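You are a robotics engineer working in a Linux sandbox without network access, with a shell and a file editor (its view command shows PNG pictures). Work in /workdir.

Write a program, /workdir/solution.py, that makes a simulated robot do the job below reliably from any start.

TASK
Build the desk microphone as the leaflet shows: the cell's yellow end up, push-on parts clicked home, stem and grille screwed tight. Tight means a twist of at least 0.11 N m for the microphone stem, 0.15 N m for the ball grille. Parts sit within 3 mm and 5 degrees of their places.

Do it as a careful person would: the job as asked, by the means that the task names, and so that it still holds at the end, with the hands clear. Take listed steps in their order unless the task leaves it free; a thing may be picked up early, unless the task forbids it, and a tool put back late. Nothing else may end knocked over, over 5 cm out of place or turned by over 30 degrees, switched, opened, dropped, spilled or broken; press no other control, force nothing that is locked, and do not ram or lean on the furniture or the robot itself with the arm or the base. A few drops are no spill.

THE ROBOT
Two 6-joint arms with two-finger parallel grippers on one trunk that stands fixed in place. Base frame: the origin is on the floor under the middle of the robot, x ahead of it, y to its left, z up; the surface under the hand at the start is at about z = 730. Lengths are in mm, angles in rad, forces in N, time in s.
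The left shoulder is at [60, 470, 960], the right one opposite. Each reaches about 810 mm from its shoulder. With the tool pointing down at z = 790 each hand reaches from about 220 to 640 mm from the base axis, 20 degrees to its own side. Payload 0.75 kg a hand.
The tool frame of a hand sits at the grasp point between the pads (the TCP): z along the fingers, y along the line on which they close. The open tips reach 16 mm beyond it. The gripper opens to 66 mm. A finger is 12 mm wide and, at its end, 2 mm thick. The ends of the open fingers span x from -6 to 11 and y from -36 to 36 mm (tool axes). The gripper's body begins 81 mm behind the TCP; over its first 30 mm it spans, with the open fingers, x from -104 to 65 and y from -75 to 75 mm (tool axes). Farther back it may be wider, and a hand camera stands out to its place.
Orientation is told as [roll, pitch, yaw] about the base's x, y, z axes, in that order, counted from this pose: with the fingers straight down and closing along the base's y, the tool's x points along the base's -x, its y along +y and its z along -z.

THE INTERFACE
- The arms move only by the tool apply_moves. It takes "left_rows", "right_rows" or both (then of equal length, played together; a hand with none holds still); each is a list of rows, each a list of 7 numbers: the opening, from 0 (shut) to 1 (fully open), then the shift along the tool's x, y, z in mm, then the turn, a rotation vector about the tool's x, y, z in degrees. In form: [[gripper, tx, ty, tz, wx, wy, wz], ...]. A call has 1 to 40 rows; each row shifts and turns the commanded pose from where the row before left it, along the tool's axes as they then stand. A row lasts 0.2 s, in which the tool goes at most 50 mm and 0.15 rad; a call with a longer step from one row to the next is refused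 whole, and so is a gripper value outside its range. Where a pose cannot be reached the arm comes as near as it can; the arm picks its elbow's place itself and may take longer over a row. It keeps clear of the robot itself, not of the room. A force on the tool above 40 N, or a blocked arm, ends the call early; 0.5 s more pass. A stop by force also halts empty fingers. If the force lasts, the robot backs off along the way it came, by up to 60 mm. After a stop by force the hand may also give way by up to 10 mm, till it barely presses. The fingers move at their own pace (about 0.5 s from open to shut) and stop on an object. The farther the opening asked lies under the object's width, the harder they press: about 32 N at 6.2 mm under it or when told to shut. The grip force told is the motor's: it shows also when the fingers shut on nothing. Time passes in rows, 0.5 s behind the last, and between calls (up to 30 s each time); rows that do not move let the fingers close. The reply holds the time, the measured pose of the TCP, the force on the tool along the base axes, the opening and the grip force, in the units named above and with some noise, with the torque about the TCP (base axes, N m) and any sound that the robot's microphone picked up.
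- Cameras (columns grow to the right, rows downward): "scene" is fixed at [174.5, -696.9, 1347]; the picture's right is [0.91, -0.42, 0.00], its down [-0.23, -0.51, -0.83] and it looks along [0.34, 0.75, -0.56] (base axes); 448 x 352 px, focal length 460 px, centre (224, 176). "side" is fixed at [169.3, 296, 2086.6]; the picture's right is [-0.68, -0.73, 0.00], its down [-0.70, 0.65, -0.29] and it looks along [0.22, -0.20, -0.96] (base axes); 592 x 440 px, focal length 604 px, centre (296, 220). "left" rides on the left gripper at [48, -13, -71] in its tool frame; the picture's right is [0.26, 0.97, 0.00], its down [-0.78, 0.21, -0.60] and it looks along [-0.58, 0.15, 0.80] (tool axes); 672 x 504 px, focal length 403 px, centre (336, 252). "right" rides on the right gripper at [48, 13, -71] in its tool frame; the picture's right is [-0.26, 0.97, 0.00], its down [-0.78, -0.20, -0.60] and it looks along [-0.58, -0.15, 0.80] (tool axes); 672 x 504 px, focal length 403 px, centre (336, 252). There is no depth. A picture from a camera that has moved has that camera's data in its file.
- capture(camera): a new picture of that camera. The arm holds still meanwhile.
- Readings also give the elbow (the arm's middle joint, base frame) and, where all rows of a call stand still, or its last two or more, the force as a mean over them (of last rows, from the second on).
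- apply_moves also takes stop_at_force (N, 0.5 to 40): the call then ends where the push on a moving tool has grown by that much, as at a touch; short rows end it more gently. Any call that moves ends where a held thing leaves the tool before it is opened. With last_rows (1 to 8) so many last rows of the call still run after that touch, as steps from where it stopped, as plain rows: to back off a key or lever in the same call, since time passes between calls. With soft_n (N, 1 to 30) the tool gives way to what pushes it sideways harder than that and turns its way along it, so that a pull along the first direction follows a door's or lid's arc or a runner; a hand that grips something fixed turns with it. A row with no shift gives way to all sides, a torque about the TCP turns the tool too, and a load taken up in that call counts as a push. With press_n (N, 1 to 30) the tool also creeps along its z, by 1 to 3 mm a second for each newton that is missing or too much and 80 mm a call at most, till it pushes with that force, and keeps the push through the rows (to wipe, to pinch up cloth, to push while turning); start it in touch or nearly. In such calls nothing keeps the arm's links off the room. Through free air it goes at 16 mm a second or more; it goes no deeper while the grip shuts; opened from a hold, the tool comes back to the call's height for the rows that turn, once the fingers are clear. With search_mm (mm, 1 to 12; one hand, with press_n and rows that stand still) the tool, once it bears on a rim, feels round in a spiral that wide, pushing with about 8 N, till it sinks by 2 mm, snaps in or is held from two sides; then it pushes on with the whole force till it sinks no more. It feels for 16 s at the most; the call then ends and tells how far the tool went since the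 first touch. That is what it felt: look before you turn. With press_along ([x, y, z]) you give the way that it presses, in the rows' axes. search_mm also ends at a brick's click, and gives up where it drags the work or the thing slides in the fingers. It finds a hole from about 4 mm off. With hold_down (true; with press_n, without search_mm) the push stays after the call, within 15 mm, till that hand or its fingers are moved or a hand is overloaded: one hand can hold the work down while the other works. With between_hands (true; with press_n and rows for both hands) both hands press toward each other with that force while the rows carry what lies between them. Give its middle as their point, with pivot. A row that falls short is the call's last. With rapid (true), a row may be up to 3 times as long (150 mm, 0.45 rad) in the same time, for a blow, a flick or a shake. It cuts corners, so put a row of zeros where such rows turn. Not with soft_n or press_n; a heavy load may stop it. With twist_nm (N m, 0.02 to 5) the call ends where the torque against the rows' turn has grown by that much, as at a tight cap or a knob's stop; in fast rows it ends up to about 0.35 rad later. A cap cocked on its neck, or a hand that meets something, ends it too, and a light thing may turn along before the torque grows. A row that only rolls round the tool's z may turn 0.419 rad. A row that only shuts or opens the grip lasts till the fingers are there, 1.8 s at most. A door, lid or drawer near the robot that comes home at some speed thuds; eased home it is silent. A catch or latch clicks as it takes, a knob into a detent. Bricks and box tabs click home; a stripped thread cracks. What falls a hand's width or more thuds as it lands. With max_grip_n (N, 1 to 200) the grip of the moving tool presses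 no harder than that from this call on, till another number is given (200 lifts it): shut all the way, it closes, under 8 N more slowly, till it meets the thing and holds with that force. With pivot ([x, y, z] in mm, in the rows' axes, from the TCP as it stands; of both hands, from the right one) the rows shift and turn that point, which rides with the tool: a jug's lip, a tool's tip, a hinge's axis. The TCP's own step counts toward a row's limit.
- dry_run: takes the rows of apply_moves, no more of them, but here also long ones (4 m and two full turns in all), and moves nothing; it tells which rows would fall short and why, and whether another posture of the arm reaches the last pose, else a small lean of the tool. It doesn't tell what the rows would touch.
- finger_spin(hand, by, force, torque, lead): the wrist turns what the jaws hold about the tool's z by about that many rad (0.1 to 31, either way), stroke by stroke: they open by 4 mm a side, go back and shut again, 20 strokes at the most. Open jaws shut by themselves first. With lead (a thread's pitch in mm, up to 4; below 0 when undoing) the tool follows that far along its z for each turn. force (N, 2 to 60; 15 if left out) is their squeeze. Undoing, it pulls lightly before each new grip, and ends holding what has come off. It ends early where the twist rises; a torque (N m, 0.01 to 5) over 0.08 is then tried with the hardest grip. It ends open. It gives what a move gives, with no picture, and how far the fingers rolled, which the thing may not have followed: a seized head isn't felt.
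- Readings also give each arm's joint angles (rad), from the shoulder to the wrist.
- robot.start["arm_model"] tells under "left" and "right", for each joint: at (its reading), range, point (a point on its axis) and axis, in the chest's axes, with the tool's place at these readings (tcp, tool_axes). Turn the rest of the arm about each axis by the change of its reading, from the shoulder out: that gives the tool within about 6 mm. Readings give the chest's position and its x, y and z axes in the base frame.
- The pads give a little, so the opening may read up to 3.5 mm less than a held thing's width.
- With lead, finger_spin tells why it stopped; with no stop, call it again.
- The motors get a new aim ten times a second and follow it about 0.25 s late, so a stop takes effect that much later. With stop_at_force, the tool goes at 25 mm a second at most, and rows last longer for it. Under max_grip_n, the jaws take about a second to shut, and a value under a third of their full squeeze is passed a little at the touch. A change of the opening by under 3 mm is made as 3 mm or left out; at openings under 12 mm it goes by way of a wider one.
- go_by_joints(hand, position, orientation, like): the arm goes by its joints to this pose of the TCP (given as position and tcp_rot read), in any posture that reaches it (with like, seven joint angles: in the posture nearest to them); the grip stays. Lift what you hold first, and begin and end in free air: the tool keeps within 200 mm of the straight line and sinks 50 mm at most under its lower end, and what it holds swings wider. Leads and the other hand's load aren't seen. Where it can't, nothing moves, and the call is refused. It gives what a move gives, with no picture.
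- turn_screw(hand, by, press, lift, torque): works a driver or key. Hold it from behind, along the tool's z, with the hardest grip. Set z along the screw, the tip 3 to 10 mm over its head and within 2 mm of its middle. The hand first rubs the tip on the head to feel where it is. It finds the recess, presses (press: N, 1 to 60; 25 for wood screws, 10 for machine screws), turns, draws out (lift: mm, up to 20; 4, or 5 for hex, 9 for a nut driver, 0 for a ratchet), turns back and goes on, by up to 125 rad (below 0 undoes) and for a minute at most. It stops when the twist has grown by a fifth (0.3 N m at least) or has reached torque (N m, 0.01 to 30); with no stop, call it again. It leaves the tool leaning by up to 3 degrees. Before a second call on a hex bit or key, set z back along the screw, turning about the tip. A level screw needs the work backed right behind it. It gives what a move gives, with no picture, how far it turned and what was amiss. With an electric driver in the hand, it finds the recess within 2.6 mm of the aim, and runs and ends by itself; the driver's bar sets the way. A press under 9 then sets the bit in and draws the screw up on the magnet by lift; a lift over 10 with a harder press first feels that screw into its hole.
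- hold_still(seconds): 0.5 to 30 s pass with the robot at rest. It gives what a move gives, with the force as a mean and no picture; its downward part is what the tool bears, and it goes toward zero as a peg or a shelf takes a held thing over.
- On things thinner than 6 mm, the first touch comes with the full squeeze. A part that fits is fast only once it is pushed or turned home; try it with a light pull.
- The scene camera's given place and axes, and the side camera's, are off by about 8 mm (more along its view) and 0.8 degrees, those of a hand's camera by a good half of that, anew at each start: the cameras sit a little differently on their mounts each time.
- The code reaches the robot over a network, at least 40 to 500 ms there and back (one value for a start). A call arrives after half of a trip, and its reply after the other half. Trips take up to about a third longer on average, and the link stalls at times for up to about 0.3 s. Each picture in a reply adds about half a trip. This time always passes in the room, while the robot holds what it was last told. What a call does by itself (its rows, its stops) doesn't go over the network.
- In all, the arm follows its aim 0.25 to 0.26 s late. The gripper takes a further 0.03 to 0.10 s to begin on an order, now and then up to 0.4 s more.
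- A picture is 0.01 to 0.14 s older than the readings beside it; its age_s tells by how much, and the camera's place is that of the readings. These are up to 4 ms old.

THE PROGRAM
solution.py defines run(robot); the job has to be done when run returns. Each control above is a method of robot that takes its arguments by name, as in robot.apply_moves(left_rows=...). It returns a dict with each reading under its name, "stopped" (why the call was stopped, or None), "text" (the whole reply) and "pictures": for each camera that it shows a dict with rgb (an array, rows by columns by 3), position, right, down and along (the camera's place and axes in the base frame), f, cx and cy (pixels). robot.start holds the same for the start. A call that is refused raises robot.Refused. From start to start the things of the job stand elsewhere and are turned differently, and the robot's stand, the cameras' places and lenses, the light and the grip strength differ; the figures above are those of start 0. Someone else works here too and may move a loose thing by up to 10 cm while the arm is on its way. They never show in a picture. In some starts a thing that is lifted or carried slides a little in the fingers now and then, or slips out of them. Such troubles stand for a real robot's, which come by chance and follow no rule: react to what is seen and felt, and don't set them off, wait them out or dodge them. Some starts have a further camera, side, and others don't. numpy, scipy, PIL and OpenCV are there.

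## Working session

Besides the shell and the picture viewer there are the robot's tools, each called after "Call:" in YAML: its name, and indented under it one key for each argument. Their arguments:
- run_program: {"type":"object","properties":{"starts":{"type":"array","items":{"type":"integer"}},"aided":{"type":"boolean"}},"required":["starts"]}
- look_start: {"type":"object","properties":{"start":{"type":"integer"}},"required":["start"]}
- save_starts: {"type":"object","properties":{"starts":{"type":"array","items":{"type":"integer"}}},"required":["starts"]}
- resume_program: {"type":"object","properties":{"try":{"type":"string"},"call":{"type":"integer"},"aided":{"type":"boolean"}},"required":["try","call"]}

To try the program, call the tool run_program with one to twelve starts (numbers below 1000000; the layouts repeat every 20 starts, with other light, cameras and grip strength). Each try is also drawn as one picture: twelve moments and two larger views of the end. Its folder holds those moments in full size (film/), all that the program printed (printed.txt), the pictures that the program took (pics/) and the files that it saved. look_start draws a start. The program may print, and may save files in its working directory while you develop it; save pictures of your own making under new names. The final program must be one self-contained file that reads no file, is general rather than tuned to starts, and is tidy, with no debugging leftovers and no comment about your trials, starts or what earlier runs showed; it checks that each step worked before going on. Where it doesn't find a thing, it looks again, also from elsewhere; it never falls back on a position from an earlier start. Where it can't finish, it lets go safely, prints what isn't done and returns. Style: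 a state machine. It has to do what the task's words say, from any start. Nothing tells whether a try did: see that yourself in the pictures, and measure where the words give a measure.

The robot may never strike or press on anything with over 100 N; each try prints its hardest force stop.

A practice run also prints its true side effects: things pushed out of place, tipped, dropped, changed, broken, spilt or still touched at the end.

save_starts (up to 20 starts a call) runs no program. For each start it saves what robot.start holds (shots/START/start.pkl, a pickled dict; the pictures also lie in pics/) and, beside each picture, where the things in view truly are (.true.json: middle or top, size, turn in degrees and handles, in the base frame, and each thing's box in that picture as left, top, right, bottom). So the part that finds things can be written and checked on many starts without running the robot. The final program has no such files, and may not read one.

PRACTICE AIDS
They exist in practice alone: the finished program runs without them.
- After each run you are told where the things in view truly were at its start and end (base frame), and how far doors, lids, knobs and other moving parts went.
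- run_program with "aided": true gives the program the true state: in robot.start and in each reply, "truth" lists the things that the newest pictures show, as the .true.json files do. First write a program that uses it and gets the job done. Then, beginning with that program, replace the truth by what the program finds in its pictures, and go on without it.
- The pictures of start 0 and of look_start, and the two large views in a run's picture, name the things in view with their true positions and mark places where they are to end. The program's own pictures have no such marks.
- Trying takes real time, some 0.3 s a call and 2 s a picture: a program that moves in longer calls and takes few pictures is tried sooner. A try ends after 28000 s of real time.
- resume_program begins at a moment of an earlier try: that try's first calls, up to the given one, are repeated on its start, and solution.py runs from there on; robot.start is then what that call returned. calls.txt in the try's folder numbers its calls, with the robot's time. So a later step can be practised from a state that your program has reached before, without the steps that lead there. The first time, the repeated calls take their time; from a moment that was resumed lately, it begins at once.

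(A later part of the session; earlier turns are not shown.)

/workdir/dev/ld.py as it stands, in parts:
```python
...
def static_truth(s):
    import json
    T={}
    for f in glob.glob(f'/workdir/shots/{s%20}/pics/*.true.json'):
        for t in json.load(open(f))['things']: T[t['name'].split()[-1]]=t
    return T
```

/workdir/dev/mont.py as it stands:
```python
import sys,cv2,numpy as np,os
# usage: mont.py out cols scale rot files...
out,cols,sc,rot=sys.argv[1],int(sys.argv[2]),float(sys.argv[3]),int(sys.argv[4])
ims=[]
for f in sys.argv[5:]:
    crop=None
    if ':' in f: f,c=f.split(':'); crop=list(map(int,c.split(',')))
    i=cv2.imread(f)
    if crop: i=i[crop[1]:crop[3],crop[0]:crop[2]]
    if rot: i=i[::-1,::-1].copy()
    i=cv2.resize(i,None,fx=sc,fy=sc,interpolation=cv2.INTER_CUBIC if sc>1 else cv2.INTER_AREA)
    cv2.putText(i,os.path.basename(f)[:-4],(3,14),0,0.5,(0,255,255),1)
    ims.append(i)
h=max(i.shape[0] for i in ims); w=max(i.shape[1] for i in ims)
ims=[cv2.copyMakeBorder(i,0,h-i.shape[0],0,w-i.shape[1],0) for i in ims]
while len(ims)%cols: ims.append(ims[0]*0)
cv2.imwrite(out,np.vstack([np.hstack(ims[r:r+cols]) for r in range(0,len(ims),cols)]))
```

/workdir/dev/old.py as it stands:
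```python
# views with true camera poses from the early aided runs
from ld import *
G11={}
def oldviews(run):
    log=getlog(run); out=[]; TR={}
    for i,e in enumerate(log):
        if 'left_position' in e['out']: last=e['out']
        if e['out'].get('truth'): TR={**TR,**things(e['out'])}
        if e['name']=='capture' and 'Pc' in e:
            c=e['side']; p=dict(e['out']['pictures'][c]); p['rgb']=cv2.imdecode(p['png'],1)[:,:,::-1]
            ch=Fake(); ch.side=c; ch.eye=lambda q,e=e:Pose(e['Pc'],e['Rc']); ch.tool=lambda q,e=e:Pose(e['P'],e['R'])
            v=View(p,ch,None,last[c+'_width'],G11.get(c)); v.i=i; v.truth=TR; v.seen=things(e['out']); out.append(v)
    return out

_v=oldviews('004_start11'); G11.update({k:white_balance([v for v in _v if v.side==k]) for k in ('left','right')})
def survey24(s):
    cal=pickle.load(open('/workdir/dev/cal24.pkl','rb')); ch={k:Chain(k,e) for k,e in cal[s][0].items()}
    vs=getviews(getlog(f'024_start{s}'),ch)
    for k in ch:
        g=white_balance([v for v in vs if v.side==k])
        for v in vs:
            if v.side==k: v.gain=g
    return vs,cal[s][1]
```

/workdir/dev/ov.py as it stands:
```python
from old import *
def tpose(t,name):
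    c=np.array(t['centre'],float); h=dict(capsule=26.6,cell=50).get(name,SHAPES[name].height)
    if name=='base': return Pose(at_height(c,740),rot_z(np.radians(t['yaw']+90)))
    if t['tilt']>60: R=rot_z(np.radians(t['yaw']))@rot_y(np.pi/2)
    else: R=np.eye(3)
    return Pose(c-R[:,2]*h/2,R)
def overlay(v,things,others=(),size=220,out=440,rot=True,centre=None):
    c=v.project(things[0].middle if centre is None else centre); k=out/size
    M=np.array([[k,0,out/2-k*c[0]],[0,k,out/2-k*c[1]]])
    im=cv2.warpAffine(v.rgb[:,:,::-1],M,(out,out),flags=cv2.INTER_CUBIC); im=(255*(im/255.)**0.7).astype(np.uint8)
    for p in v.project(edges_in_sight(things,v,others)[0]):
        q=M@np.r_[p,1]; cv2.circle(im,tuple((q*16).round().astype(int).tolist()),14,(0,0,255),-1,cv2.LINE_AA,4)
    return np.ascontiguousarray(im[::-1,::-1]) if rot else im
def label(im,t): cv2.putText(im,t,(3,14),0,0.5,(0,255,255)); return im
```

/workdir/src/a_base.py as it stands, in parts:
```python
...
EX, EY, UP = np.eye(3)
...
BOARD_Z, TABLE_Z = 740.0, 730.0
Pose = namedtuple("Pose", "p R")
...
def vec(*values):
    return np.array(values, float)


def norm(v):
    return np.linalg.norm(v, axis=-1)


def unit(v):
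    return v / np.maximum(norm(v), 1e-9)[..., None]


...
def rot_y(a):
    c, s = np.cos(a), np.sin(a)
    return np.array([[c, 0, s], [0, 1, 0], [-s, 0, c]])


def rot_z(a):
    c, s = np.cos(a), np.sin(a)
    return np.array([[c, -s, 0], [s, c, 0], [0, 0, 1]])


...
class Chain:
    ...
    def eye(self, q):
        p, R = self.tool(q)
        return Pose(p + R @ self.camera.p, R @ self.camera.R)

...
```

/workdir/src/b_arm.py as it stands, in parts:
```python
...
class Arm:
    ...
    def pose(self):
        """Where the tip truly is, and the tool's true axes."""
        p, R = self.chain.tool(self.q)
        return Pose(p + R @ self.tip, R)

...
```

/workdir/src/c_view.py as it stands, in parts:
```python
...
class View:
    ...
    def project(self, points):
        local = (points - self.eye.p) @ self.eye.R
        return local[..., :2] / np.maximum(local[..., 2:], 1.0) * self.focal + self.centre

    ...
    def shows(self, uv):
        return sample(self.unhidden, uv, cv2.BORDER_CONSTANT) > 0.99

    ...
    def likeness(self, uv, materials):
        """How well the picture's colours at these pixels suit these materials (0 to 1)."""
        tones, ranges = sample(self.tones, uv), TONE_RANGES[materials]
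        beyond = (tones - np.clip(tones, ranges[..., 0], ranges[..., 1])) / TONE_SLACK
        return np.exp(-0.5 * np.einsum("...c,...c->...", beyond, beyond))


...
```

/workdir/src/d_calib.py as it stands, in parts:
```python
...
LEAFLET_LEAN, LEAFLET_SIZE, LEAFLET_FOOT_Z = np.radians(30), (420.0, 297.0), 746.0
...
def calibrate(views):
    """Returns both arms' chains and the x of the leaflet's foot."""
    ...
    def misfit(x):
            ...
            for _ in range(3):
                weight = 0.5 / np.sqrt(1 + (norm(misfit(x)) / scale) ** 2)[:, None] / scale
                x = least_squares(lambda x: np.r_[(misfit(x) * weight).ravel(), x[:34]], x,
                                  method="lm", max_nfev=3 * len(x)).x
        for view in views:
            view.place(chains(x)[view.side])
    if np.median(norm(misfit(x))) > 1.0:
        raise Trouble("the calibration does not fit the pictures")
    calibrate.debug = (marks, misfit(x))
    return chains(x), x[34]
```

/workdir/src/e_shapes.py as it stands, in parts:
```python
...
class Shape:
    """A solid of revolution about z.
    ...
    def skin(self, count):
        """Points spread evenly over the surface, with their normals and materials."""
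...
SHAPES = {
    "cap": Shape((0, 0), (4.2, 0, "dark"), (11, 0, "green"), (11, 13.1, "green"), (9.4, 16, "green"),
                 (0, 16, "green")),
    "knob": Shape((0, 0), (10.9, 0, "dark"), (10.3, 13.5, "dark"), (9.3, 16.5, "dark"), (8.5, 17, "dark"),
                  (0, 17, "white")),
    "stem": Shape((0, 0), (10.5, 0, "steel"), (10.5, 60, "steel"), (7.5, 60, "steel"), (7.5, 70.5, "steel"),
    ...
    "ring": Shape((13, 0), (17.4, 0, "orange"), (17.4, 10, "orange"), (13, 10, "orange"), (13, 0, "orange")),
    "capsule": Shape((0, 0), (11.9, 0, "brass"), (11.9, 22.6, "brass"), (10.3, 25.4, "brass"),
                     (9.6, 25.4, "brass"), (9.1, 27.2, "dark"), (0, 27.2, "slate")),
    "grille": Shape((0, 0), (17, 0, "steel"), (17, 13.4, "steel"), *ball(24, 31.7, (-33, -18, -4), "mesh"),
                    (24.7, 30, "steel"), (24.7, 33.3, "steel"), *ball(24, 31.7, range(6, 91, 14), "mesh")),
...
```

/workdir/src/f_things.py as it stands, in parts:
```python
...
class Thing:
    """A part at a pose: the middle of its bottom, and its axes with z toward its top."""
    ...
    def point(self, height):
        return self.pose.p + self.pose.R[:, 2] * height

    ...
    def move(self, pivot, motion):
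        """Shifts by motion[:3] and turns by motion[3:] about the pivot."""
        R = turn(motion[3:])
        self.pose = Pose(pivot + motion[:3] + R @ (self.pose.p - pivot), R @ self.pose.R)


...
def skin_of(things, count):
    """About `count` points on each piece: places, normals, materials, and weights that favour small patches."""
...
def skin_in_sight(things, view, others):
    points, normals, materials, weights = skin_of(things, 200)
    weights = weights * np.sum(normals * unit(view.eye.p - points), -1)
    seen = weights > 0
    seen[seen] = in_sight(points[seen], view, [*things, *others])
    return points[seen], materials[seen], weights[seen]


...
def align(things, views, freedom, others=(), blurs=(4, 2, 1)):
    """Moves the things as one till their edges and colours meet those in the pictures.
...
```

View /workdir/v/a.png

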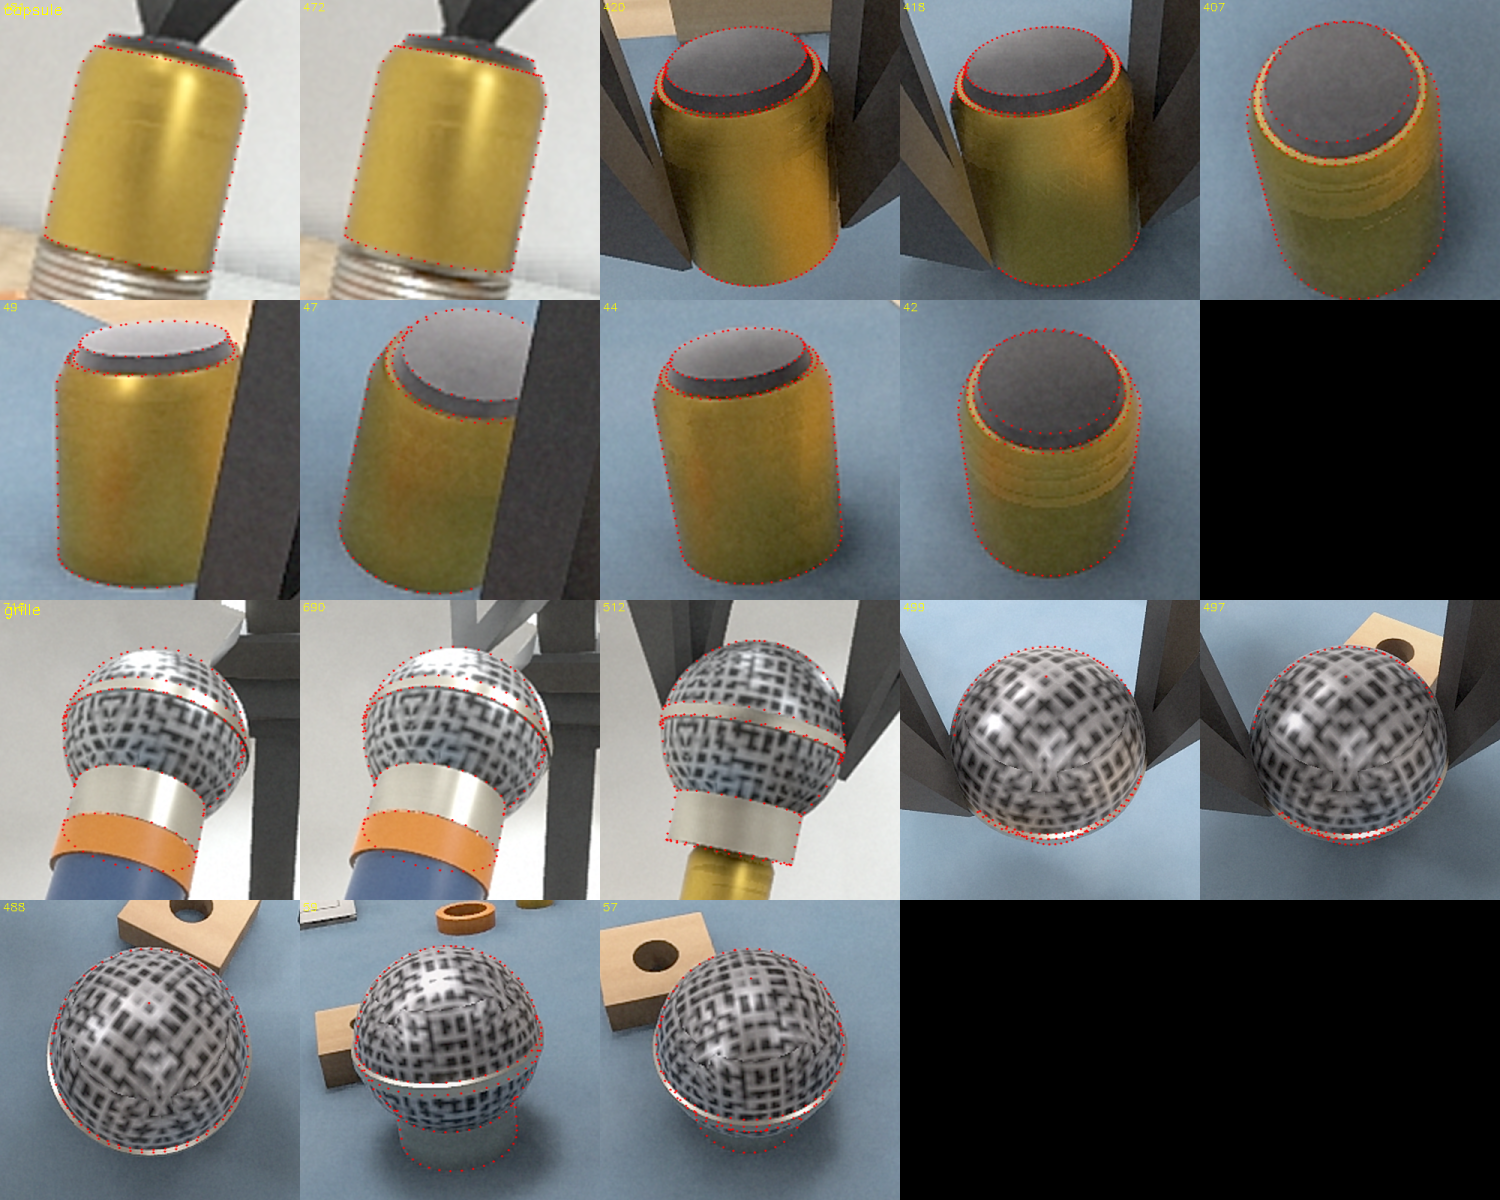

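```bash
cd /workdir; python - <<'EOF'
s=open('src/e_shapes.py').read()
i=s.index('    "capsule": Shape'); j=s.index('    "grille": Shape')
s=s[:i]+'''    "capsule": Shape((0, 0), (11.95, 0, "brass"), (11.95, 23.9, "brass"), (10.5, 27, "brass"),
                     (9.7, 27, "brass"), (8.9, 28.9, "dark"), (0, 28.9, "slate")),
'''+s[j:]
open('src/e_shapes.py','w').write(s)
s=open('src/d_calib.py').read()
s=s.replace('''    calibrate.debug = (marks, misfit(x))
''','')
open('src/d_calib.py','w').write(s)
EOF
cat > src/g_search.py <<'EOF'


# ------------------------------------------------------------------ search

GRID_STEP = 4.0
GRID = np.stack(np.meshgrid(np.arange(160, 720, GRID_STEP), np.arange(-600, 600, GRID_STEP), indexing="ij"), -1)


def grid_cell(points):
    cells = np.round((points[..., :2] - GRID[0, 0]) / GRID_STEP).astype(int)
    return tuple(np.moveaxis(np.clip(cells, 0, np.array(GRID.shape[:2]) - 1), -1, 0))


def lifted(places, z):
    return np.concatenate([places[..., :2], np.broadcast_to(z, places.shape[:-1])[..., None]], -1)


def seen_as(materials, views, points):
    """For each view: whether it shows these points in the colour of one of the materials."""
    pixels = [view.project(points) for view in views]
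    return np.array([view.shows(uv) & (np.max([view.likeness(uv, m) for m in materials], 0) > 0.5)
                     for view, uv in zip(views, pixels)])


class Board:
    """What stays put: the mat's outline, the wooden fittings on it and the leaflet."""

    def __init__(self, views, leaflet):
        self.leaflet = leaflet
        bare = cv2.morphologyEx(seen_as([MAT], views, lifted(GRID, BOARD_Z)).any(0).astype(np.uint8),
                                cv2.MORPH_OPEN, np.ones((2, 2)), anchor=(0, 0))
        _, labels, areas, _ = cv2.connectedComponentsWithStats(cv2.dilate(bare, np.ones((5, 5))))
        mat = (bare > 0) & (labels == 1 + np.argmax(areas[1:, cv2.CC_STAT_AREA]))
        inside = cv2.fillConvexPoly(bare * 0, cv2.convexHull(cv2.findNonZero(mat.astype(np.uint8))), 1)
        self.inset = GRID_STEP * (cv2.distanceTransform(inside, cv2.DIST_L2, 5)
                                  - cv2.distanceTransform(1 - inside, cv2.DIST_L2, 5))
        places = GRID[(self.inset > 12) & ~mat & ~self.behind_leaflet(GRID, 15)]
        columns = lifted(places[:, None] + np.zeros((8, 1)), BOARD_Z + 4.0 * np.arange(8))
        solid = np.cumprod(~seen_as([MAT], views, columns).any(0), 1) > 0
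        wooden = seen_as([WOOD], views, columns[:, 1]).sum(0) > seen_as(range(2, 12), views, columns[:, 1]).sum(0)
        self.fittings = columns[wooden][solid[wooden]]

    def behind_leaflet(self, points, margin):
        offset = points[..., :2] - self.leaflet
        return (offset[..., 0] > -margin) & (np.abs(offset[..., 1]) < LEAFLET_SIZE[0] / 2 + margin)

    def level(self, points):
        return np.where(self.inset[grid_cell(points)] > -2 * GRID_STEP, BOARD_Z, TABLE_Z)


def attitudes(name):
    """The ways a part can rest: its axes, and the height of its middle over the ground."""
    shape, lying = SHAPES[name], np.radians(76 if name == "grille" else 90)
    tilts = {"base": [0], "ring": [0], "cap": [0, lying, np.pi], "knob": [0, lying, np.pi],
             "capsule": [0, lying, np.pi]}.get(name, [0, lying])
    for tilt in tilts:
        lift = np.max((shape.outline - (0, shape.height / 2)) @ (np.sin(tilt), -np.cos(tilt)))
        for yaw in np.radians(range(0, 360, 15)) if tilt == lying else [0]:
            yield rot_z(yaw) @ rot_y(tilt), lift


def resting_freedom(thing, shift, rise):
    """The likely errors in the pose of a thing that rests on something level."""
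    freedom, axis = np.diag(vec(shift, shift, rise, 0, 0, shift / 30)), thing.pose.R[:, 2]
    if abs(axis[2]) < 0.5:
        freedom[3, 3:] = np.cross(UP, axis) * (0.1 if thing.name == "grille" else 0.01)
        return freedom[[0, 1, 2, 3, 5]]
    return freedom[[0, 1, 2, 5] if thing.name == "base" else [0, 1, 2]]


def merit(match):
    return match.edges * match.colour * match.count / (match.count + 30)


def candidates(name, views, grounds):
    """The poses, at these points of the ground, in which the part's colours are met best."""
    shape, found = SHAPES[name], []
    points, normals, materials = shape.skin(80)
    weights = np.bincount(materials)[materials] ** -0.5
    for R, lift in attitudes(name):
        middles, met, seen = grounds + UP * lift, np.zeros(len(grounds)), np.zeros(len(grounds))
        for view in views:
            uv = view.project(middles)
            near = (np.abs(uv - view.centre) < view.centre + 40).all(-1)
            uv = view.project(middles[near, None] + (points - UP * shape.height / 2) @ R.T)
            weight = weights * np.maximum(unit(view.eye.p - middles[near]) @ R @ normals.T, 0) * view.shows(uv)
            met[near] += np.sum(weight * view.likeness(uv, materials), 1)
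            seen[near] += weight.sum(1)
        score = met / (seen + 0.05 * weights.sum())
        found += [(score[i] + 0.15 * (R[2, 2] > 0.9), middles[i], R) for i in np.argsort(-score)[:60] if score[i] > 0.2]
    chosen = []
    for _, middle, R in sorted(found, key=lambda entry: -entry[0]):
        if all(norm(middle - other.middle) > shape.radius or R[:, 2] @ other.pose.R[:, 2] < 0.8 for other in chosen):
            chosen.append(Thing(name, Pose(middle - R[:, 2] * shape.height / 2, R)))
            yield chosen[-1]


def turn_to_match(things, views):
    """Turns the base, with what is fitted on it, till its posts' colours are met best."""
    def colour(yaw):
        for thing, start in zip(things, starts):
            thing.pose = start
            thing.move(starts[0].p, vec(0, 0, 0, 0, 0, yaw))
        skins = [(view, *skin_in_sight(things, view, [])) for view in views]
        return sum(view.likeness(view.project(points), materials) @ weights for view, points, materials, weights in skins)

    starts = [thing.pose for thing in things]
    colour(max(np.radians(range(0, 360, 6)), key=colour))


def search(name, views, board, others, around=None, reach=np.inf):
    """Looks for a part resting anywhere in these views; None if nothing matches."""
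    grounds = lifted(GRID, board.level(GRID))
    plain = seen_as([MAT, WOOD], views, grounds + UP * 5).sum(0)
    shown = np.sum([view.shows(view.project(grounds)) for view in views], 0)
    likely = cv2.dilate((shown > 2 * plain).astype(np.uint8), np.ones((9, 9) if name == "ring" else (3, 3))) > 0
    likely &= ~board.behind_leaflet(GRID, 0) & (board.inset > -130)
    if around is not None:
        likely &= norm(GRID - around[:2]) < reach
    grounds = grounds[likely]
    for other in others:
        gap = norm((grounds - other.middle)[:, :2]) - other.shape.radius
        if other.name == "base":
            grounds[gap < -5, 2] = other.point(other.shape.height)[2]
        else:
            grounds = grounds[gap > 0]
    found = []
    for thing in itertools.islice(candidates(name, views, grounds), 6):
        match = align([thing], views, resting_freedom(thing, 3, 2), others, (3, 1.5))
        found.append((merit(match) * (1 + 0.2 * thing.pose.R[2, 2]), thing))
    search.debug = found
    return max(found, key=lambda entry: entry[0])[1] if found else None
EOF
cat > dev/t.py <<'EOF'
from ov import *
NAMES='base barrel grille stem ring cap cell capsule knob'.split()
for s in map(int,sys.argv[1:]):
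    vs,fx=survey24(s); T=vs[-1].truth; sv=vs[8:13]+vs[21:26]; t0=time.time()
    B=Board(sv,vec(fx,static_truth(s)['base']['centre'][1])); ts=[]; print('start',s,len(B.fittings),round(time.time()-t0,1))
    for n in NAMES:
        t0=time.time(); t=search(n,sv,B,ts)
        if t is None: print(n,'NONE'); continue
        if n=='base': turn_to_match([t],sv)
        m=align([t],sv,resting_freedom(t,1.5,1.5),ts,(2,1)); ts.append(t)
        print(f'{n:8s}',t.middle-T[n]['centre'],t.pose.R[:,2 if n!='base' else 0],np.array(m),' '.join(f'{a:.2f}'+('' if norm(b.middle-t.middle)<15 else '*') for a,b in search.debug),round(time.time()-t0,1))
    im=np.zeros((*GRID.shape[:2],3),np.uint8); im[B.inset>0]=(140,100,60)
    for p in B.fittings: im[grid_cell(p)]=(0,int(60+(p[2]-740)*7),255)
    for t in ts: im[grid_cell(skin_of([t],600)[0])]=(0,255,0)
    cv2.imwrite(f'/tmp/m{s}.png',cv2.resize(im[::-1,::-1],None,fx=2,fy=2,interpolation=0))
EOF
cd dev; export OMP_NUM_THREADS=1; (python t.py 0 1 2 > /tmp/a.txt & python t.py 5 7 8 > /tmp/b.txt; wait); cat /tmp/a.txt /tmp/b.txt; python mont.py ../v/a.png 3 1 0 /tmp/m?.png
```

```text
start 0 582 0.2
base     [-3.34 -3.41 -6.18] [ 1. -0.  0.] [  0.58   0.98 818.  ] 0.66 2.1
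barrel   [-3.88 -3.67 -1.23] [-0.99 -0.17  0.  ] [  0.33   0.86 455.  ] 0.26 -0.01* 0.06* 0.03* 0.02* 0.01* 9.0
grille   [-135.55  260.6    26.12] [0. 0. 1.] [  0.06   1.   215.  ] 0.04* 0.06 0.04* 0.04* 0.04* 0.03* 8.6
stem     [ 114.02 -307.62   46.97] [0. 0. 1.] [  0.07   0.93 310.  ] 0.05* 0.03 0.02* 0.02 0.03* 0.08 8.5
ring     [-3.45 -3.47 -1.13] [0. 0. 1.] [  0.71   0.69 202.  ] 0.51 0.01* 0.07* 0.03* 1.0
cap      [-3.57 -3.44 -0.97] [0. 0. 1.] [  0.6    0.93 159.  ] 0.55 0.18 0.20 0.18 0.20 0.22 8.2
cell     [-3.12 -3.77 -3.01] [0. 0. 1.] [  0.6   0.7 295. ] 0.45 0.05* 0.03* 0.04* 0.03* 0.05* 7.8
capsule  [-188.49 -339.31   -8.7 ] [0. 0. 1.] [ 0.09  0.86 93.  ] 0.09 0.04* 0.00* 0.07* 0.06* 0.04* 8.1
knob     [-3.18 -3.3  -0.04] [0. 0. 1.] [  0.56   0.83 150.  ] 0.45 0.11* 0.09* 0.10* 0.02* 0.07* 8.3
start 5 572 0.2
base     [-0.1  -4.69 -4.3 ] [ 1.   -0.01  0.  ] [  0.51   0.98 876.  ] 0.62 1.9
barrel   [ 0.43 -3.76  1.95] [0.59 0.81 0.  ] [  0.36   0.88 375.  ] 0.30 0.03* 0.04* 0.01* 0.02* 0.00* 5.9
grille   [-26.51 313.87  22.62] [ 0.27 -0.93  0.26] [  0.03   0.99 328.  ] 0.02 0.02* 0.04 0.03 0.04 0.05 6.0
stem     [ 287.24 -541.67   27.92] [0. 0. 1.] [  0.11   0.98 179.  ] 0.06* 0.07* 0.02* 0.03* 0.13 0.13 5.7
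ring     [-0.82 -4.5  -0.21] [0. 0. 1.] [  0.62   0.9  189.  ] 0.56 0.03* 0.03* 0.04* 0.04* -0.01* 1.0
cap      [-0.52 -3.83  0.06] [0. 0. 1.] [  0.56   0.93 149.  ] 0.52 0.18 0.21 0.20 0.16 0.18 5.4
cell     [-1.13 -3.72 -2.5 ] [0. 0. 1.] [  0.54   0.74 300.  ] 0.12* 0.47 0.06* 0.03* 0.06* 0.06* 5.0
capsule  [-227.28 -137.27   -9.62] [ 0.  0. -1.] [ 0.15  0.94 76.  ] 0.01* 0.07* 0.07* 0.04* 0.09 0.04* 4.9
knob     [ 0.81 -5.34  2.27] [0. 0. 1.] [  0.5    0.86 108.  ] 0.41 0.07* 0.11* 0.09* 0.07* 0.07* 5.2Traceback (most recent call last):
  File "/workdir/dev/t.py", line 13, in <module>
    for p in B.fittings: im[grid_cell(p)]=(0,int(60+(p[2]-740)*7),255)
                         ~~^^^^^^^^^^^^^^
OverflowError: Python integer 256 out of bounds for uint8
Traceback (most recent call last):
  File "/workdir/dev/t.py", line 13, in <module>
    for p in B.fittings: im[grid_cell(p)]=(0,int(60+(p[2]-740)*7),255)
                         ~~^^^^^^^^^^^^^^
OverflowError: Python integer 256 out of bounds for uint8
[ WARN:0@0.009] global loadsave.cpp:275 findDecoder imread_('/tmp/m?.png'): can't open/read file: check file path/integrity
Traceback (most recent call last):
  File "/workdir/dev/mont.py", line 11, in <module>
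    i=cv2.resize(i,None,fx=sc,fy=sc,interpolation=cv2.INTER_CUBIC if sc>1 else cv2.INTER_AREA)
cv2.error: OpenCV(4.12.0) /io/opencv/modules/imgproc/src/resize.cpp:4208: error: (-215:Assertion failed) !ssize.empty() in function 'resize'
```

View /workdir/v/a.png

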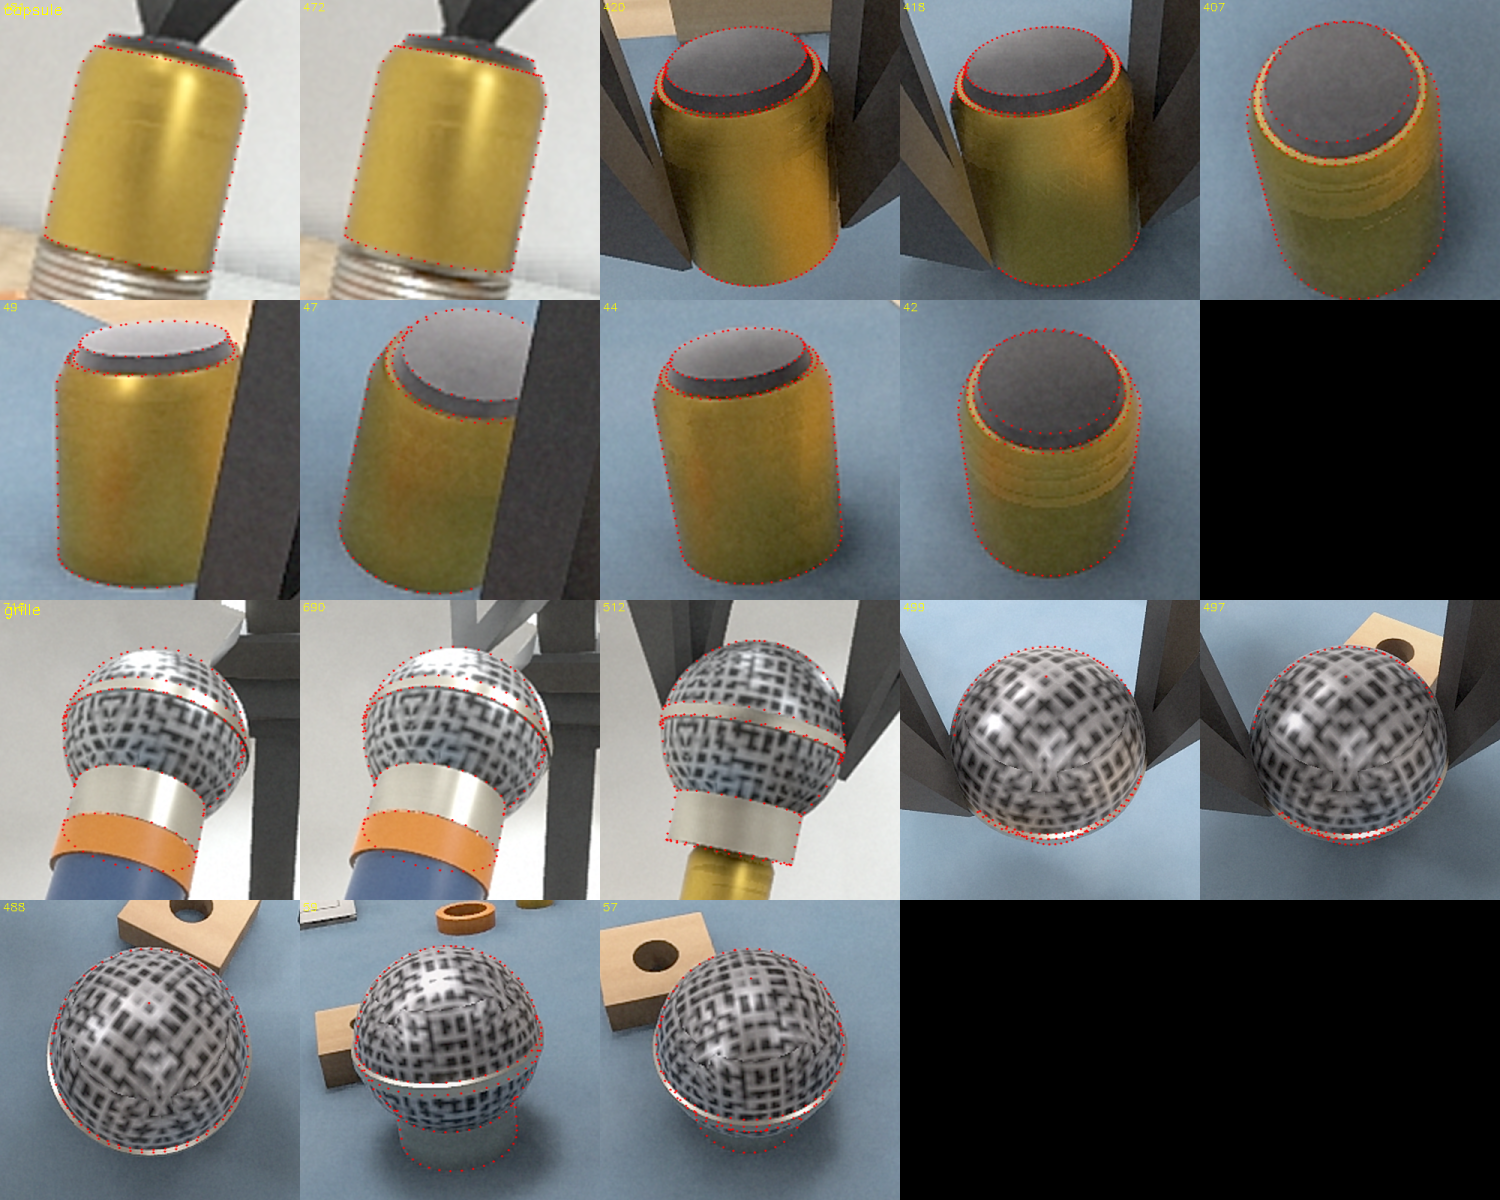

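```bash
cd /workdir; python - <<'EOF'
s=open('src/g_search.py').read()
i=s.index('def candidates('); j=s.index('    chosen = []')
s=s[:i]+'''def candidates(name, views, grounds):
    """The poses, at these points of the ground, in which the part's colours stand out best."""
    shape, found = SHAPES[name], []
    points, normals, materials = shape.skin(70)
    weights = np.bincount(materials)[materials] ** -0.5
    for R, lift in attitudes(name):
        middles, sums = grounds + UP * lift, np.zeros((2, 2, len(grounds)))
        for view in views:
            near = np.flatnonzero((np.abs(view.project(middles) - view.centre) < view.centre + 40).all(-1))
            facing = unit(view.eye.p - middles[near]) @ R @ normals.T
            for tally, push, weight in zip(sums, (0, 6), (facing, 0.35 - np.abs(facing))):
                place, point = np.nonzero(weight > 0)
                uv = view.project(middles[near[place]] + ((points + normals * push - UP * shape.height / 2) @ R.T)[point])
                weight = weight[place, point] * weights[point] * view.shows(uv)
                tally += [np.bincount(near[place], w, len(grounds))
                          for w in (weight * view.likeness(uv, materials[point]), weight)]
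        inside, around = sums[:, 0] / (sums[:, 1] + vec(0.05, 0.002)[:, None] * weights.sum())
        score = inside - 0.7 * around + 0.1 * (R[2, 2] > 0.9)
        found += [(score[i], middles[i], R) for i in np.argsort(-score)[:60] if score[i] > 0.2]
'''+s[j:]
i=s.index('    plain = seen_as'); j=s.index('    if around is not None')
s=s[:i]+'''    shape, front = SHAPES[name], GRID[board.inset > 0, 0].min()
    own = seen_as(set(shape.materials), views, grounds + UP * min(shape.radius, shape.height) * 0.8).sum(0)
    shown = np.sum([view.shows(view.project(grounds)) for view in views], 0)
    likely = cv2.dilate((3 * own > shown).astype(np.uint8), np.ones((9, 9) if name == "ring" else (3, 3))) > 0
    likely &= ~board.behind_leaflet(GRID, 0) & (board.inset > -130) & (GRID[..., 0] > front - 25)
'''+s[j:]
open('src/g_search.py','w').write(s)
EOF
sed -i 's/\*7),255)/*6),255)/' dev/t.py
cd dev; export OMP_NUM_THREADS=1; (python t.py 0 1 2 > /tmp/a.txt & python t.py 5 7 8 > /tmp/b.txt; wait); cat /tmp/a.txt /tmp/b.txt; python mont.py ../v/a.png 3 1 0 /tmp/m?.png
```

```text
start 0 582 0.1
base     [-3.33 -3.42 -6.27] [ 1. -0.  0.] [  0.58   0.98 817.  ] 0.66 1.6
barrel   [-3.88 -3.67 -1.23] [-0.99 -0.17  0.  ] [  0.33   0.86 455.  ] 0.26 0.11* 0.04 0.26 0.00* 0.13 5.4
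grille   [-2.85 -3.65 -1.72] [0. 0. 1.] [  0.32   0.85 166.  ] 0.30 0.10 0.13 0.13 0.28 0.16 4.7
stem     [-2.6  -3.79 -0.31] [0.79 0.61 0.  ] [  0.34   0.97 266.  ] 0.18 0.25 0.15 0.18 0.18 0.21 4.9
ring     [-3.45 -3.47 -1.13] [0. 0. 1.] [  0.71   0.69 202.  ] 0.51 0.00* 0.00* 0.00* -0.00* 0.04* 0.7
cap      [-3.57 -3.44 -0.97] [0. 0. 1.] [  0.6    0.93 159.  ] 0.55 0.18 0.20 0.17 0.18 0.24 1.7
cell     [-3.15 -3.78 -3.02] [0. 0. 1.] [  0.6   0.7 295. ] 0.45 0.08* 0.06* 0.07* 0.06* 0.08* 5.3
capsule  [-3.87 -4.04 -1.28] [0. 0. 1.] [  0.5    0.63 225.  ] 0.34 0.06* 0.07* 0.04* 0.02* 0.02* 3.6
knob     [-3.18 -3.3  -0.04] [0. 0. 1.] [  0.56   0.83 150.  ] 0.45 0.08* 0.01* 0.03* 0.07* 0.07* 3.1
start 1 605 0.1
base     [-5.86 -1.28 -9.86] [1.   0.01 0.  ] [  0.44   0.98 806.  ] 0.54 1.5
barrel   [-5.78 -0.92 -3.34] [-1.    0.06  0.  ] [  0.35   0.81 313.  ] 0.25 0.16* 0.03* 0.02* 0.04 0.14 5.6
grille   [-6.94 -5.06 -2.43] [-0.6   0.74  0.29] [  0.12   0.86 240.  ] 0.13 0.08 0.08 0.09 0.12 0.11 5.2
stem     [-4.81 -0.25 -1.95] [0.46 0.89 0.01] [  0.32   0.94 180.  ] 0.17 0.10 0.16 0.06 0.06 0.10 4.7
ring     [-8.07 -1.75  0.07] [0. 0. 1.] [  0.66   0.86 181.  ] 0.62 0.02* -0.01* 0.01* -0.00* 0.00* 0.7
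cap      [-5.64 -1.32 -2.97] [0. 0. 1.] [  0.5   0.9 162. ] 0.48 0.18 0.17 0.18 0.21 0.17 1.8
cell     [-3.48 -2.24 -8.76] [0. 0. 1.] [  0.66   0.74 228.  ] 0.52 0.52 0.52 0.15* 0.52 0.05* 5.0
capsule  [-7.54 -1.73 -3.62] [0. 0. 1.] [  0.37   0.61 339.  ] 0.25 0.07* 0.06* 0.12* 0.12* 0.08* 4.2
knob     [-4.77 -1.06 -4.37] [0. 0. 1.] [  0.53   0.87 124.  ] 0.41 0.14* 0.08* 0.09* 0.03* 0.10* 3.4
start 2 631 0.1
base     [ 1.23 -0.29 -5.97] [ 1.   -0.01  0.  ] [  0.53   0.97 959.  ] 0.64 1.6
barrel   [ 0.72 -0.34 -1.34] [-0.17  0.99  0.  ] [  0.32   0.85 310.  ] 0.23 0.08* 0.02* 0.05* 0.03* 0.23 5.5
grille   [ 0.05 -0.57  0.53] [0. 0. 1.] [  0.38   0.86 204.  ] 0.35 0.13 0.17 0.13 0.14 0.33 5.5
stem     [ 1.7  -0.58 -0.2 ] [-0.41 -0.91  0.01] [  0.29   0.94 331.  ] 0.15 0.18 0.15 0.19 0.19 0.19 5.1
ring     [ 0.58 -0.36 -0.58] [0. 0. 1.] [  0.72   0.34 180.  ] 0.27 0.00* -0.00* 0.02* 0.5
cap      [ 0.7  -0.91  0.34] [0. 0. 1.] [  0.61   0.91 129.  ] 0.54 0.21 0.25 0.20 0.20 0.19 1.6
cell     [ 1.26 -0.15 -1.37] [0. 0. 1.] [  0.58   0.61 314.  ] 0.26* 0.39 0.18* 0.18* 0.11* 0.02* 5.3
capsule  [ 0.77 -0.83 -0.92] [0. 0. 1.] [  0.5   0.6 283. ] 0.11* 0.07* 0.33 0.07* 0.02* 0.07* 4.0
knob     [ 1.09 -1.06 -0.66] [0. 0. 1.] [  0.57   0.86 154.  ] 0.47 0.18* 0.20* 0.21* 0.05* -0.03* 4.5
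start 5 572 0.2
base     [-0.1  -4.69 -4.3 ] [ 1.   -0.01  0.  ] [  0.51   0.98 876.  ] 0.62 1.6
barrel   [ 0.34 -3.79  2.15] [ 0.59  0.81 -0.  ] [  0.36   0.87 375.  ] 0.30 0.10* 0.16 0.08 0.30 0.29 5.2
grille   [-0.81 -4.04 -3.15] [0. 0. 1.] [  0.3    0.91 179.  ] 0.31 0.15 0.16 0.15 0.12 0.18 4.6
stem     [ 0.95 -5.5   2.9 ] [-0.75  0.66 -0.  ] [  0.41   0.95 193.  ] 0.28 0.21 0.24 0.11 0.22 0.21 4.3
ring     [-0.82 -4.5  -0.21] [0. 0. 1.] [  0.62   0.9  189.  ] 0.56 0.00* 0.01* -0.00* 0.00* 0.00* 0.7
cap      [-0.52 -3.83  0.06] [0. 0. 1.] [  0.56   0.93 149.  ] 0.52 0.18 0.21 0.21 0.16 0.25 1.6
cell     [-1.13 -3.72 -2.5 ] [0. 0. 1.] [  0.54   0.74 300.  ] 0.47 0.47 0.47 0.05* 0.04* 0.06* 5.0
capsule  [-0.93 -4.83  0.58] [0. 0. 1.] [  0.42   0.63 297.  ] 0.09* 0.06* 0.29 0.07* 0.03* 0.14* 4.2
knob     [ 0.82 -5.29  2.17] [0. 0. 1.] [  0.5    0.86 108.  ] 0.40 0.07* 0.13* 0.08* 0.00* 0.02* 2.9
start 7 544 0.1
base     [ 5.09  0.15 -5.11] [1. 0. 0.] [  0.53   0.98 821.  ] 0.65 1.5
barrel   [4.45 0.42 2.51] [-0.25  0.97  0.01] [  0.29   0.85 344.  ] 0.21 0.08* 0.02* 0.19 0.01* 0.05 5.8
grille   [ 1.96 -0.86  1.81] [0.86 0.24 0.44] [  0.19   0.81 298.  ] 0.14 0.11 0.11 0.14 0.12 0.16 5.5
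stem     [ 4.62 -0.86  4.09] [ 0.33 -0.94 -0.  ] [  0.33   0.94 255.  ] 0.19 0.19 0.17 0.20 0.16* 0.14 5.3
ring     [ 5.28 -0.44 -1.22] [0. 0. 1.] [  0.7    0.82 192.  ] 0.56 -0.00* 0.00* 0.00* -0.00* -0.00* 0.7
cap      [ 3.78 -1.41  4.58] [0. 0. 1.] [  0.63   0.93 126.  ] 0.56 0.23 0.26 0.22 0.18 0.18 1.7
cell     [ 4.53 -0.1  -1.09] [0. 0. 1.] [  0.56   0.71 399.  ] 0.45 0.01* 0.12* 0.45 0.02* 0.21* 5.6
capsule  [ 4.39 -0.08  0.32] [0. 0. 1.] [  0.47   0.64 378.  ] 0.05* 0.09* 0.08* 0.33 0.04* 0.02* 3.6
knob     [5.16 0.24 0.83] [0. 0. 1.] [  0.53   0.85 156.  ] 0.45 0.04* 0.05* 0.05* 0.04* 0.00* 4.0
start 8 505 0.1
base     [ 3.39  0.11 -4.98] [ 1. -0.  0.] [  0.54   0.98 792.  ] 0.65 1.4
barrel   [5.41 0.47 0.05] [0.89 0.45 0.01] [  0.43   0.83 202.  ] 0.30 0.06* 0.30 0.15 0.04* 0.10* 5.8
grille   [3.02 0.38 0.09] [0. 0. 1.] [  0.34   0.84 164.  ] 0.30 0.11 0.10 0.15 0.22 0.15 5.6
stem     [4.81 0.39 0.74] [-0.55  0.84  0.  ] [  0.37   0.95 247.  ] 0.12 0.25 0.24 0.19 0.25 0.13 4.8
ring     [ 3.06 -0.02 -0.19] [0. 0. 1.] [  0.74   0.93 210.  ] 0.72 0.00* -0.00* 0.00* 0.00* 0.00* 0.7
cap      [3.07 0.42 0.18] [0. 0. 1.] [  0.59   0.94 187.  ] 0.59 0.21 0.22 0.23 0.20 0.24 1.9
cell     [ 3.33 -0.16  1.04] [0. 0. 1.] [  0.52   0.58 228.  ] 0.31 0.04* 0.03* 0.03* 0.05* 0.10* 5.0
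capsule  [2.83 0.28 2.03] [0. 0. 1.] [  0.48   0.7  300.  ] 0.38 0.06* 0.07* 0.06* 0.06* 0.07* 4.4
knob     [3.78 0.28 0.61] [0. 0. 1.] [ 0.42  0.86 85.  ] 0.34 0.03* 0.04* 0.07* -0.04* 0.00* 3.4
```

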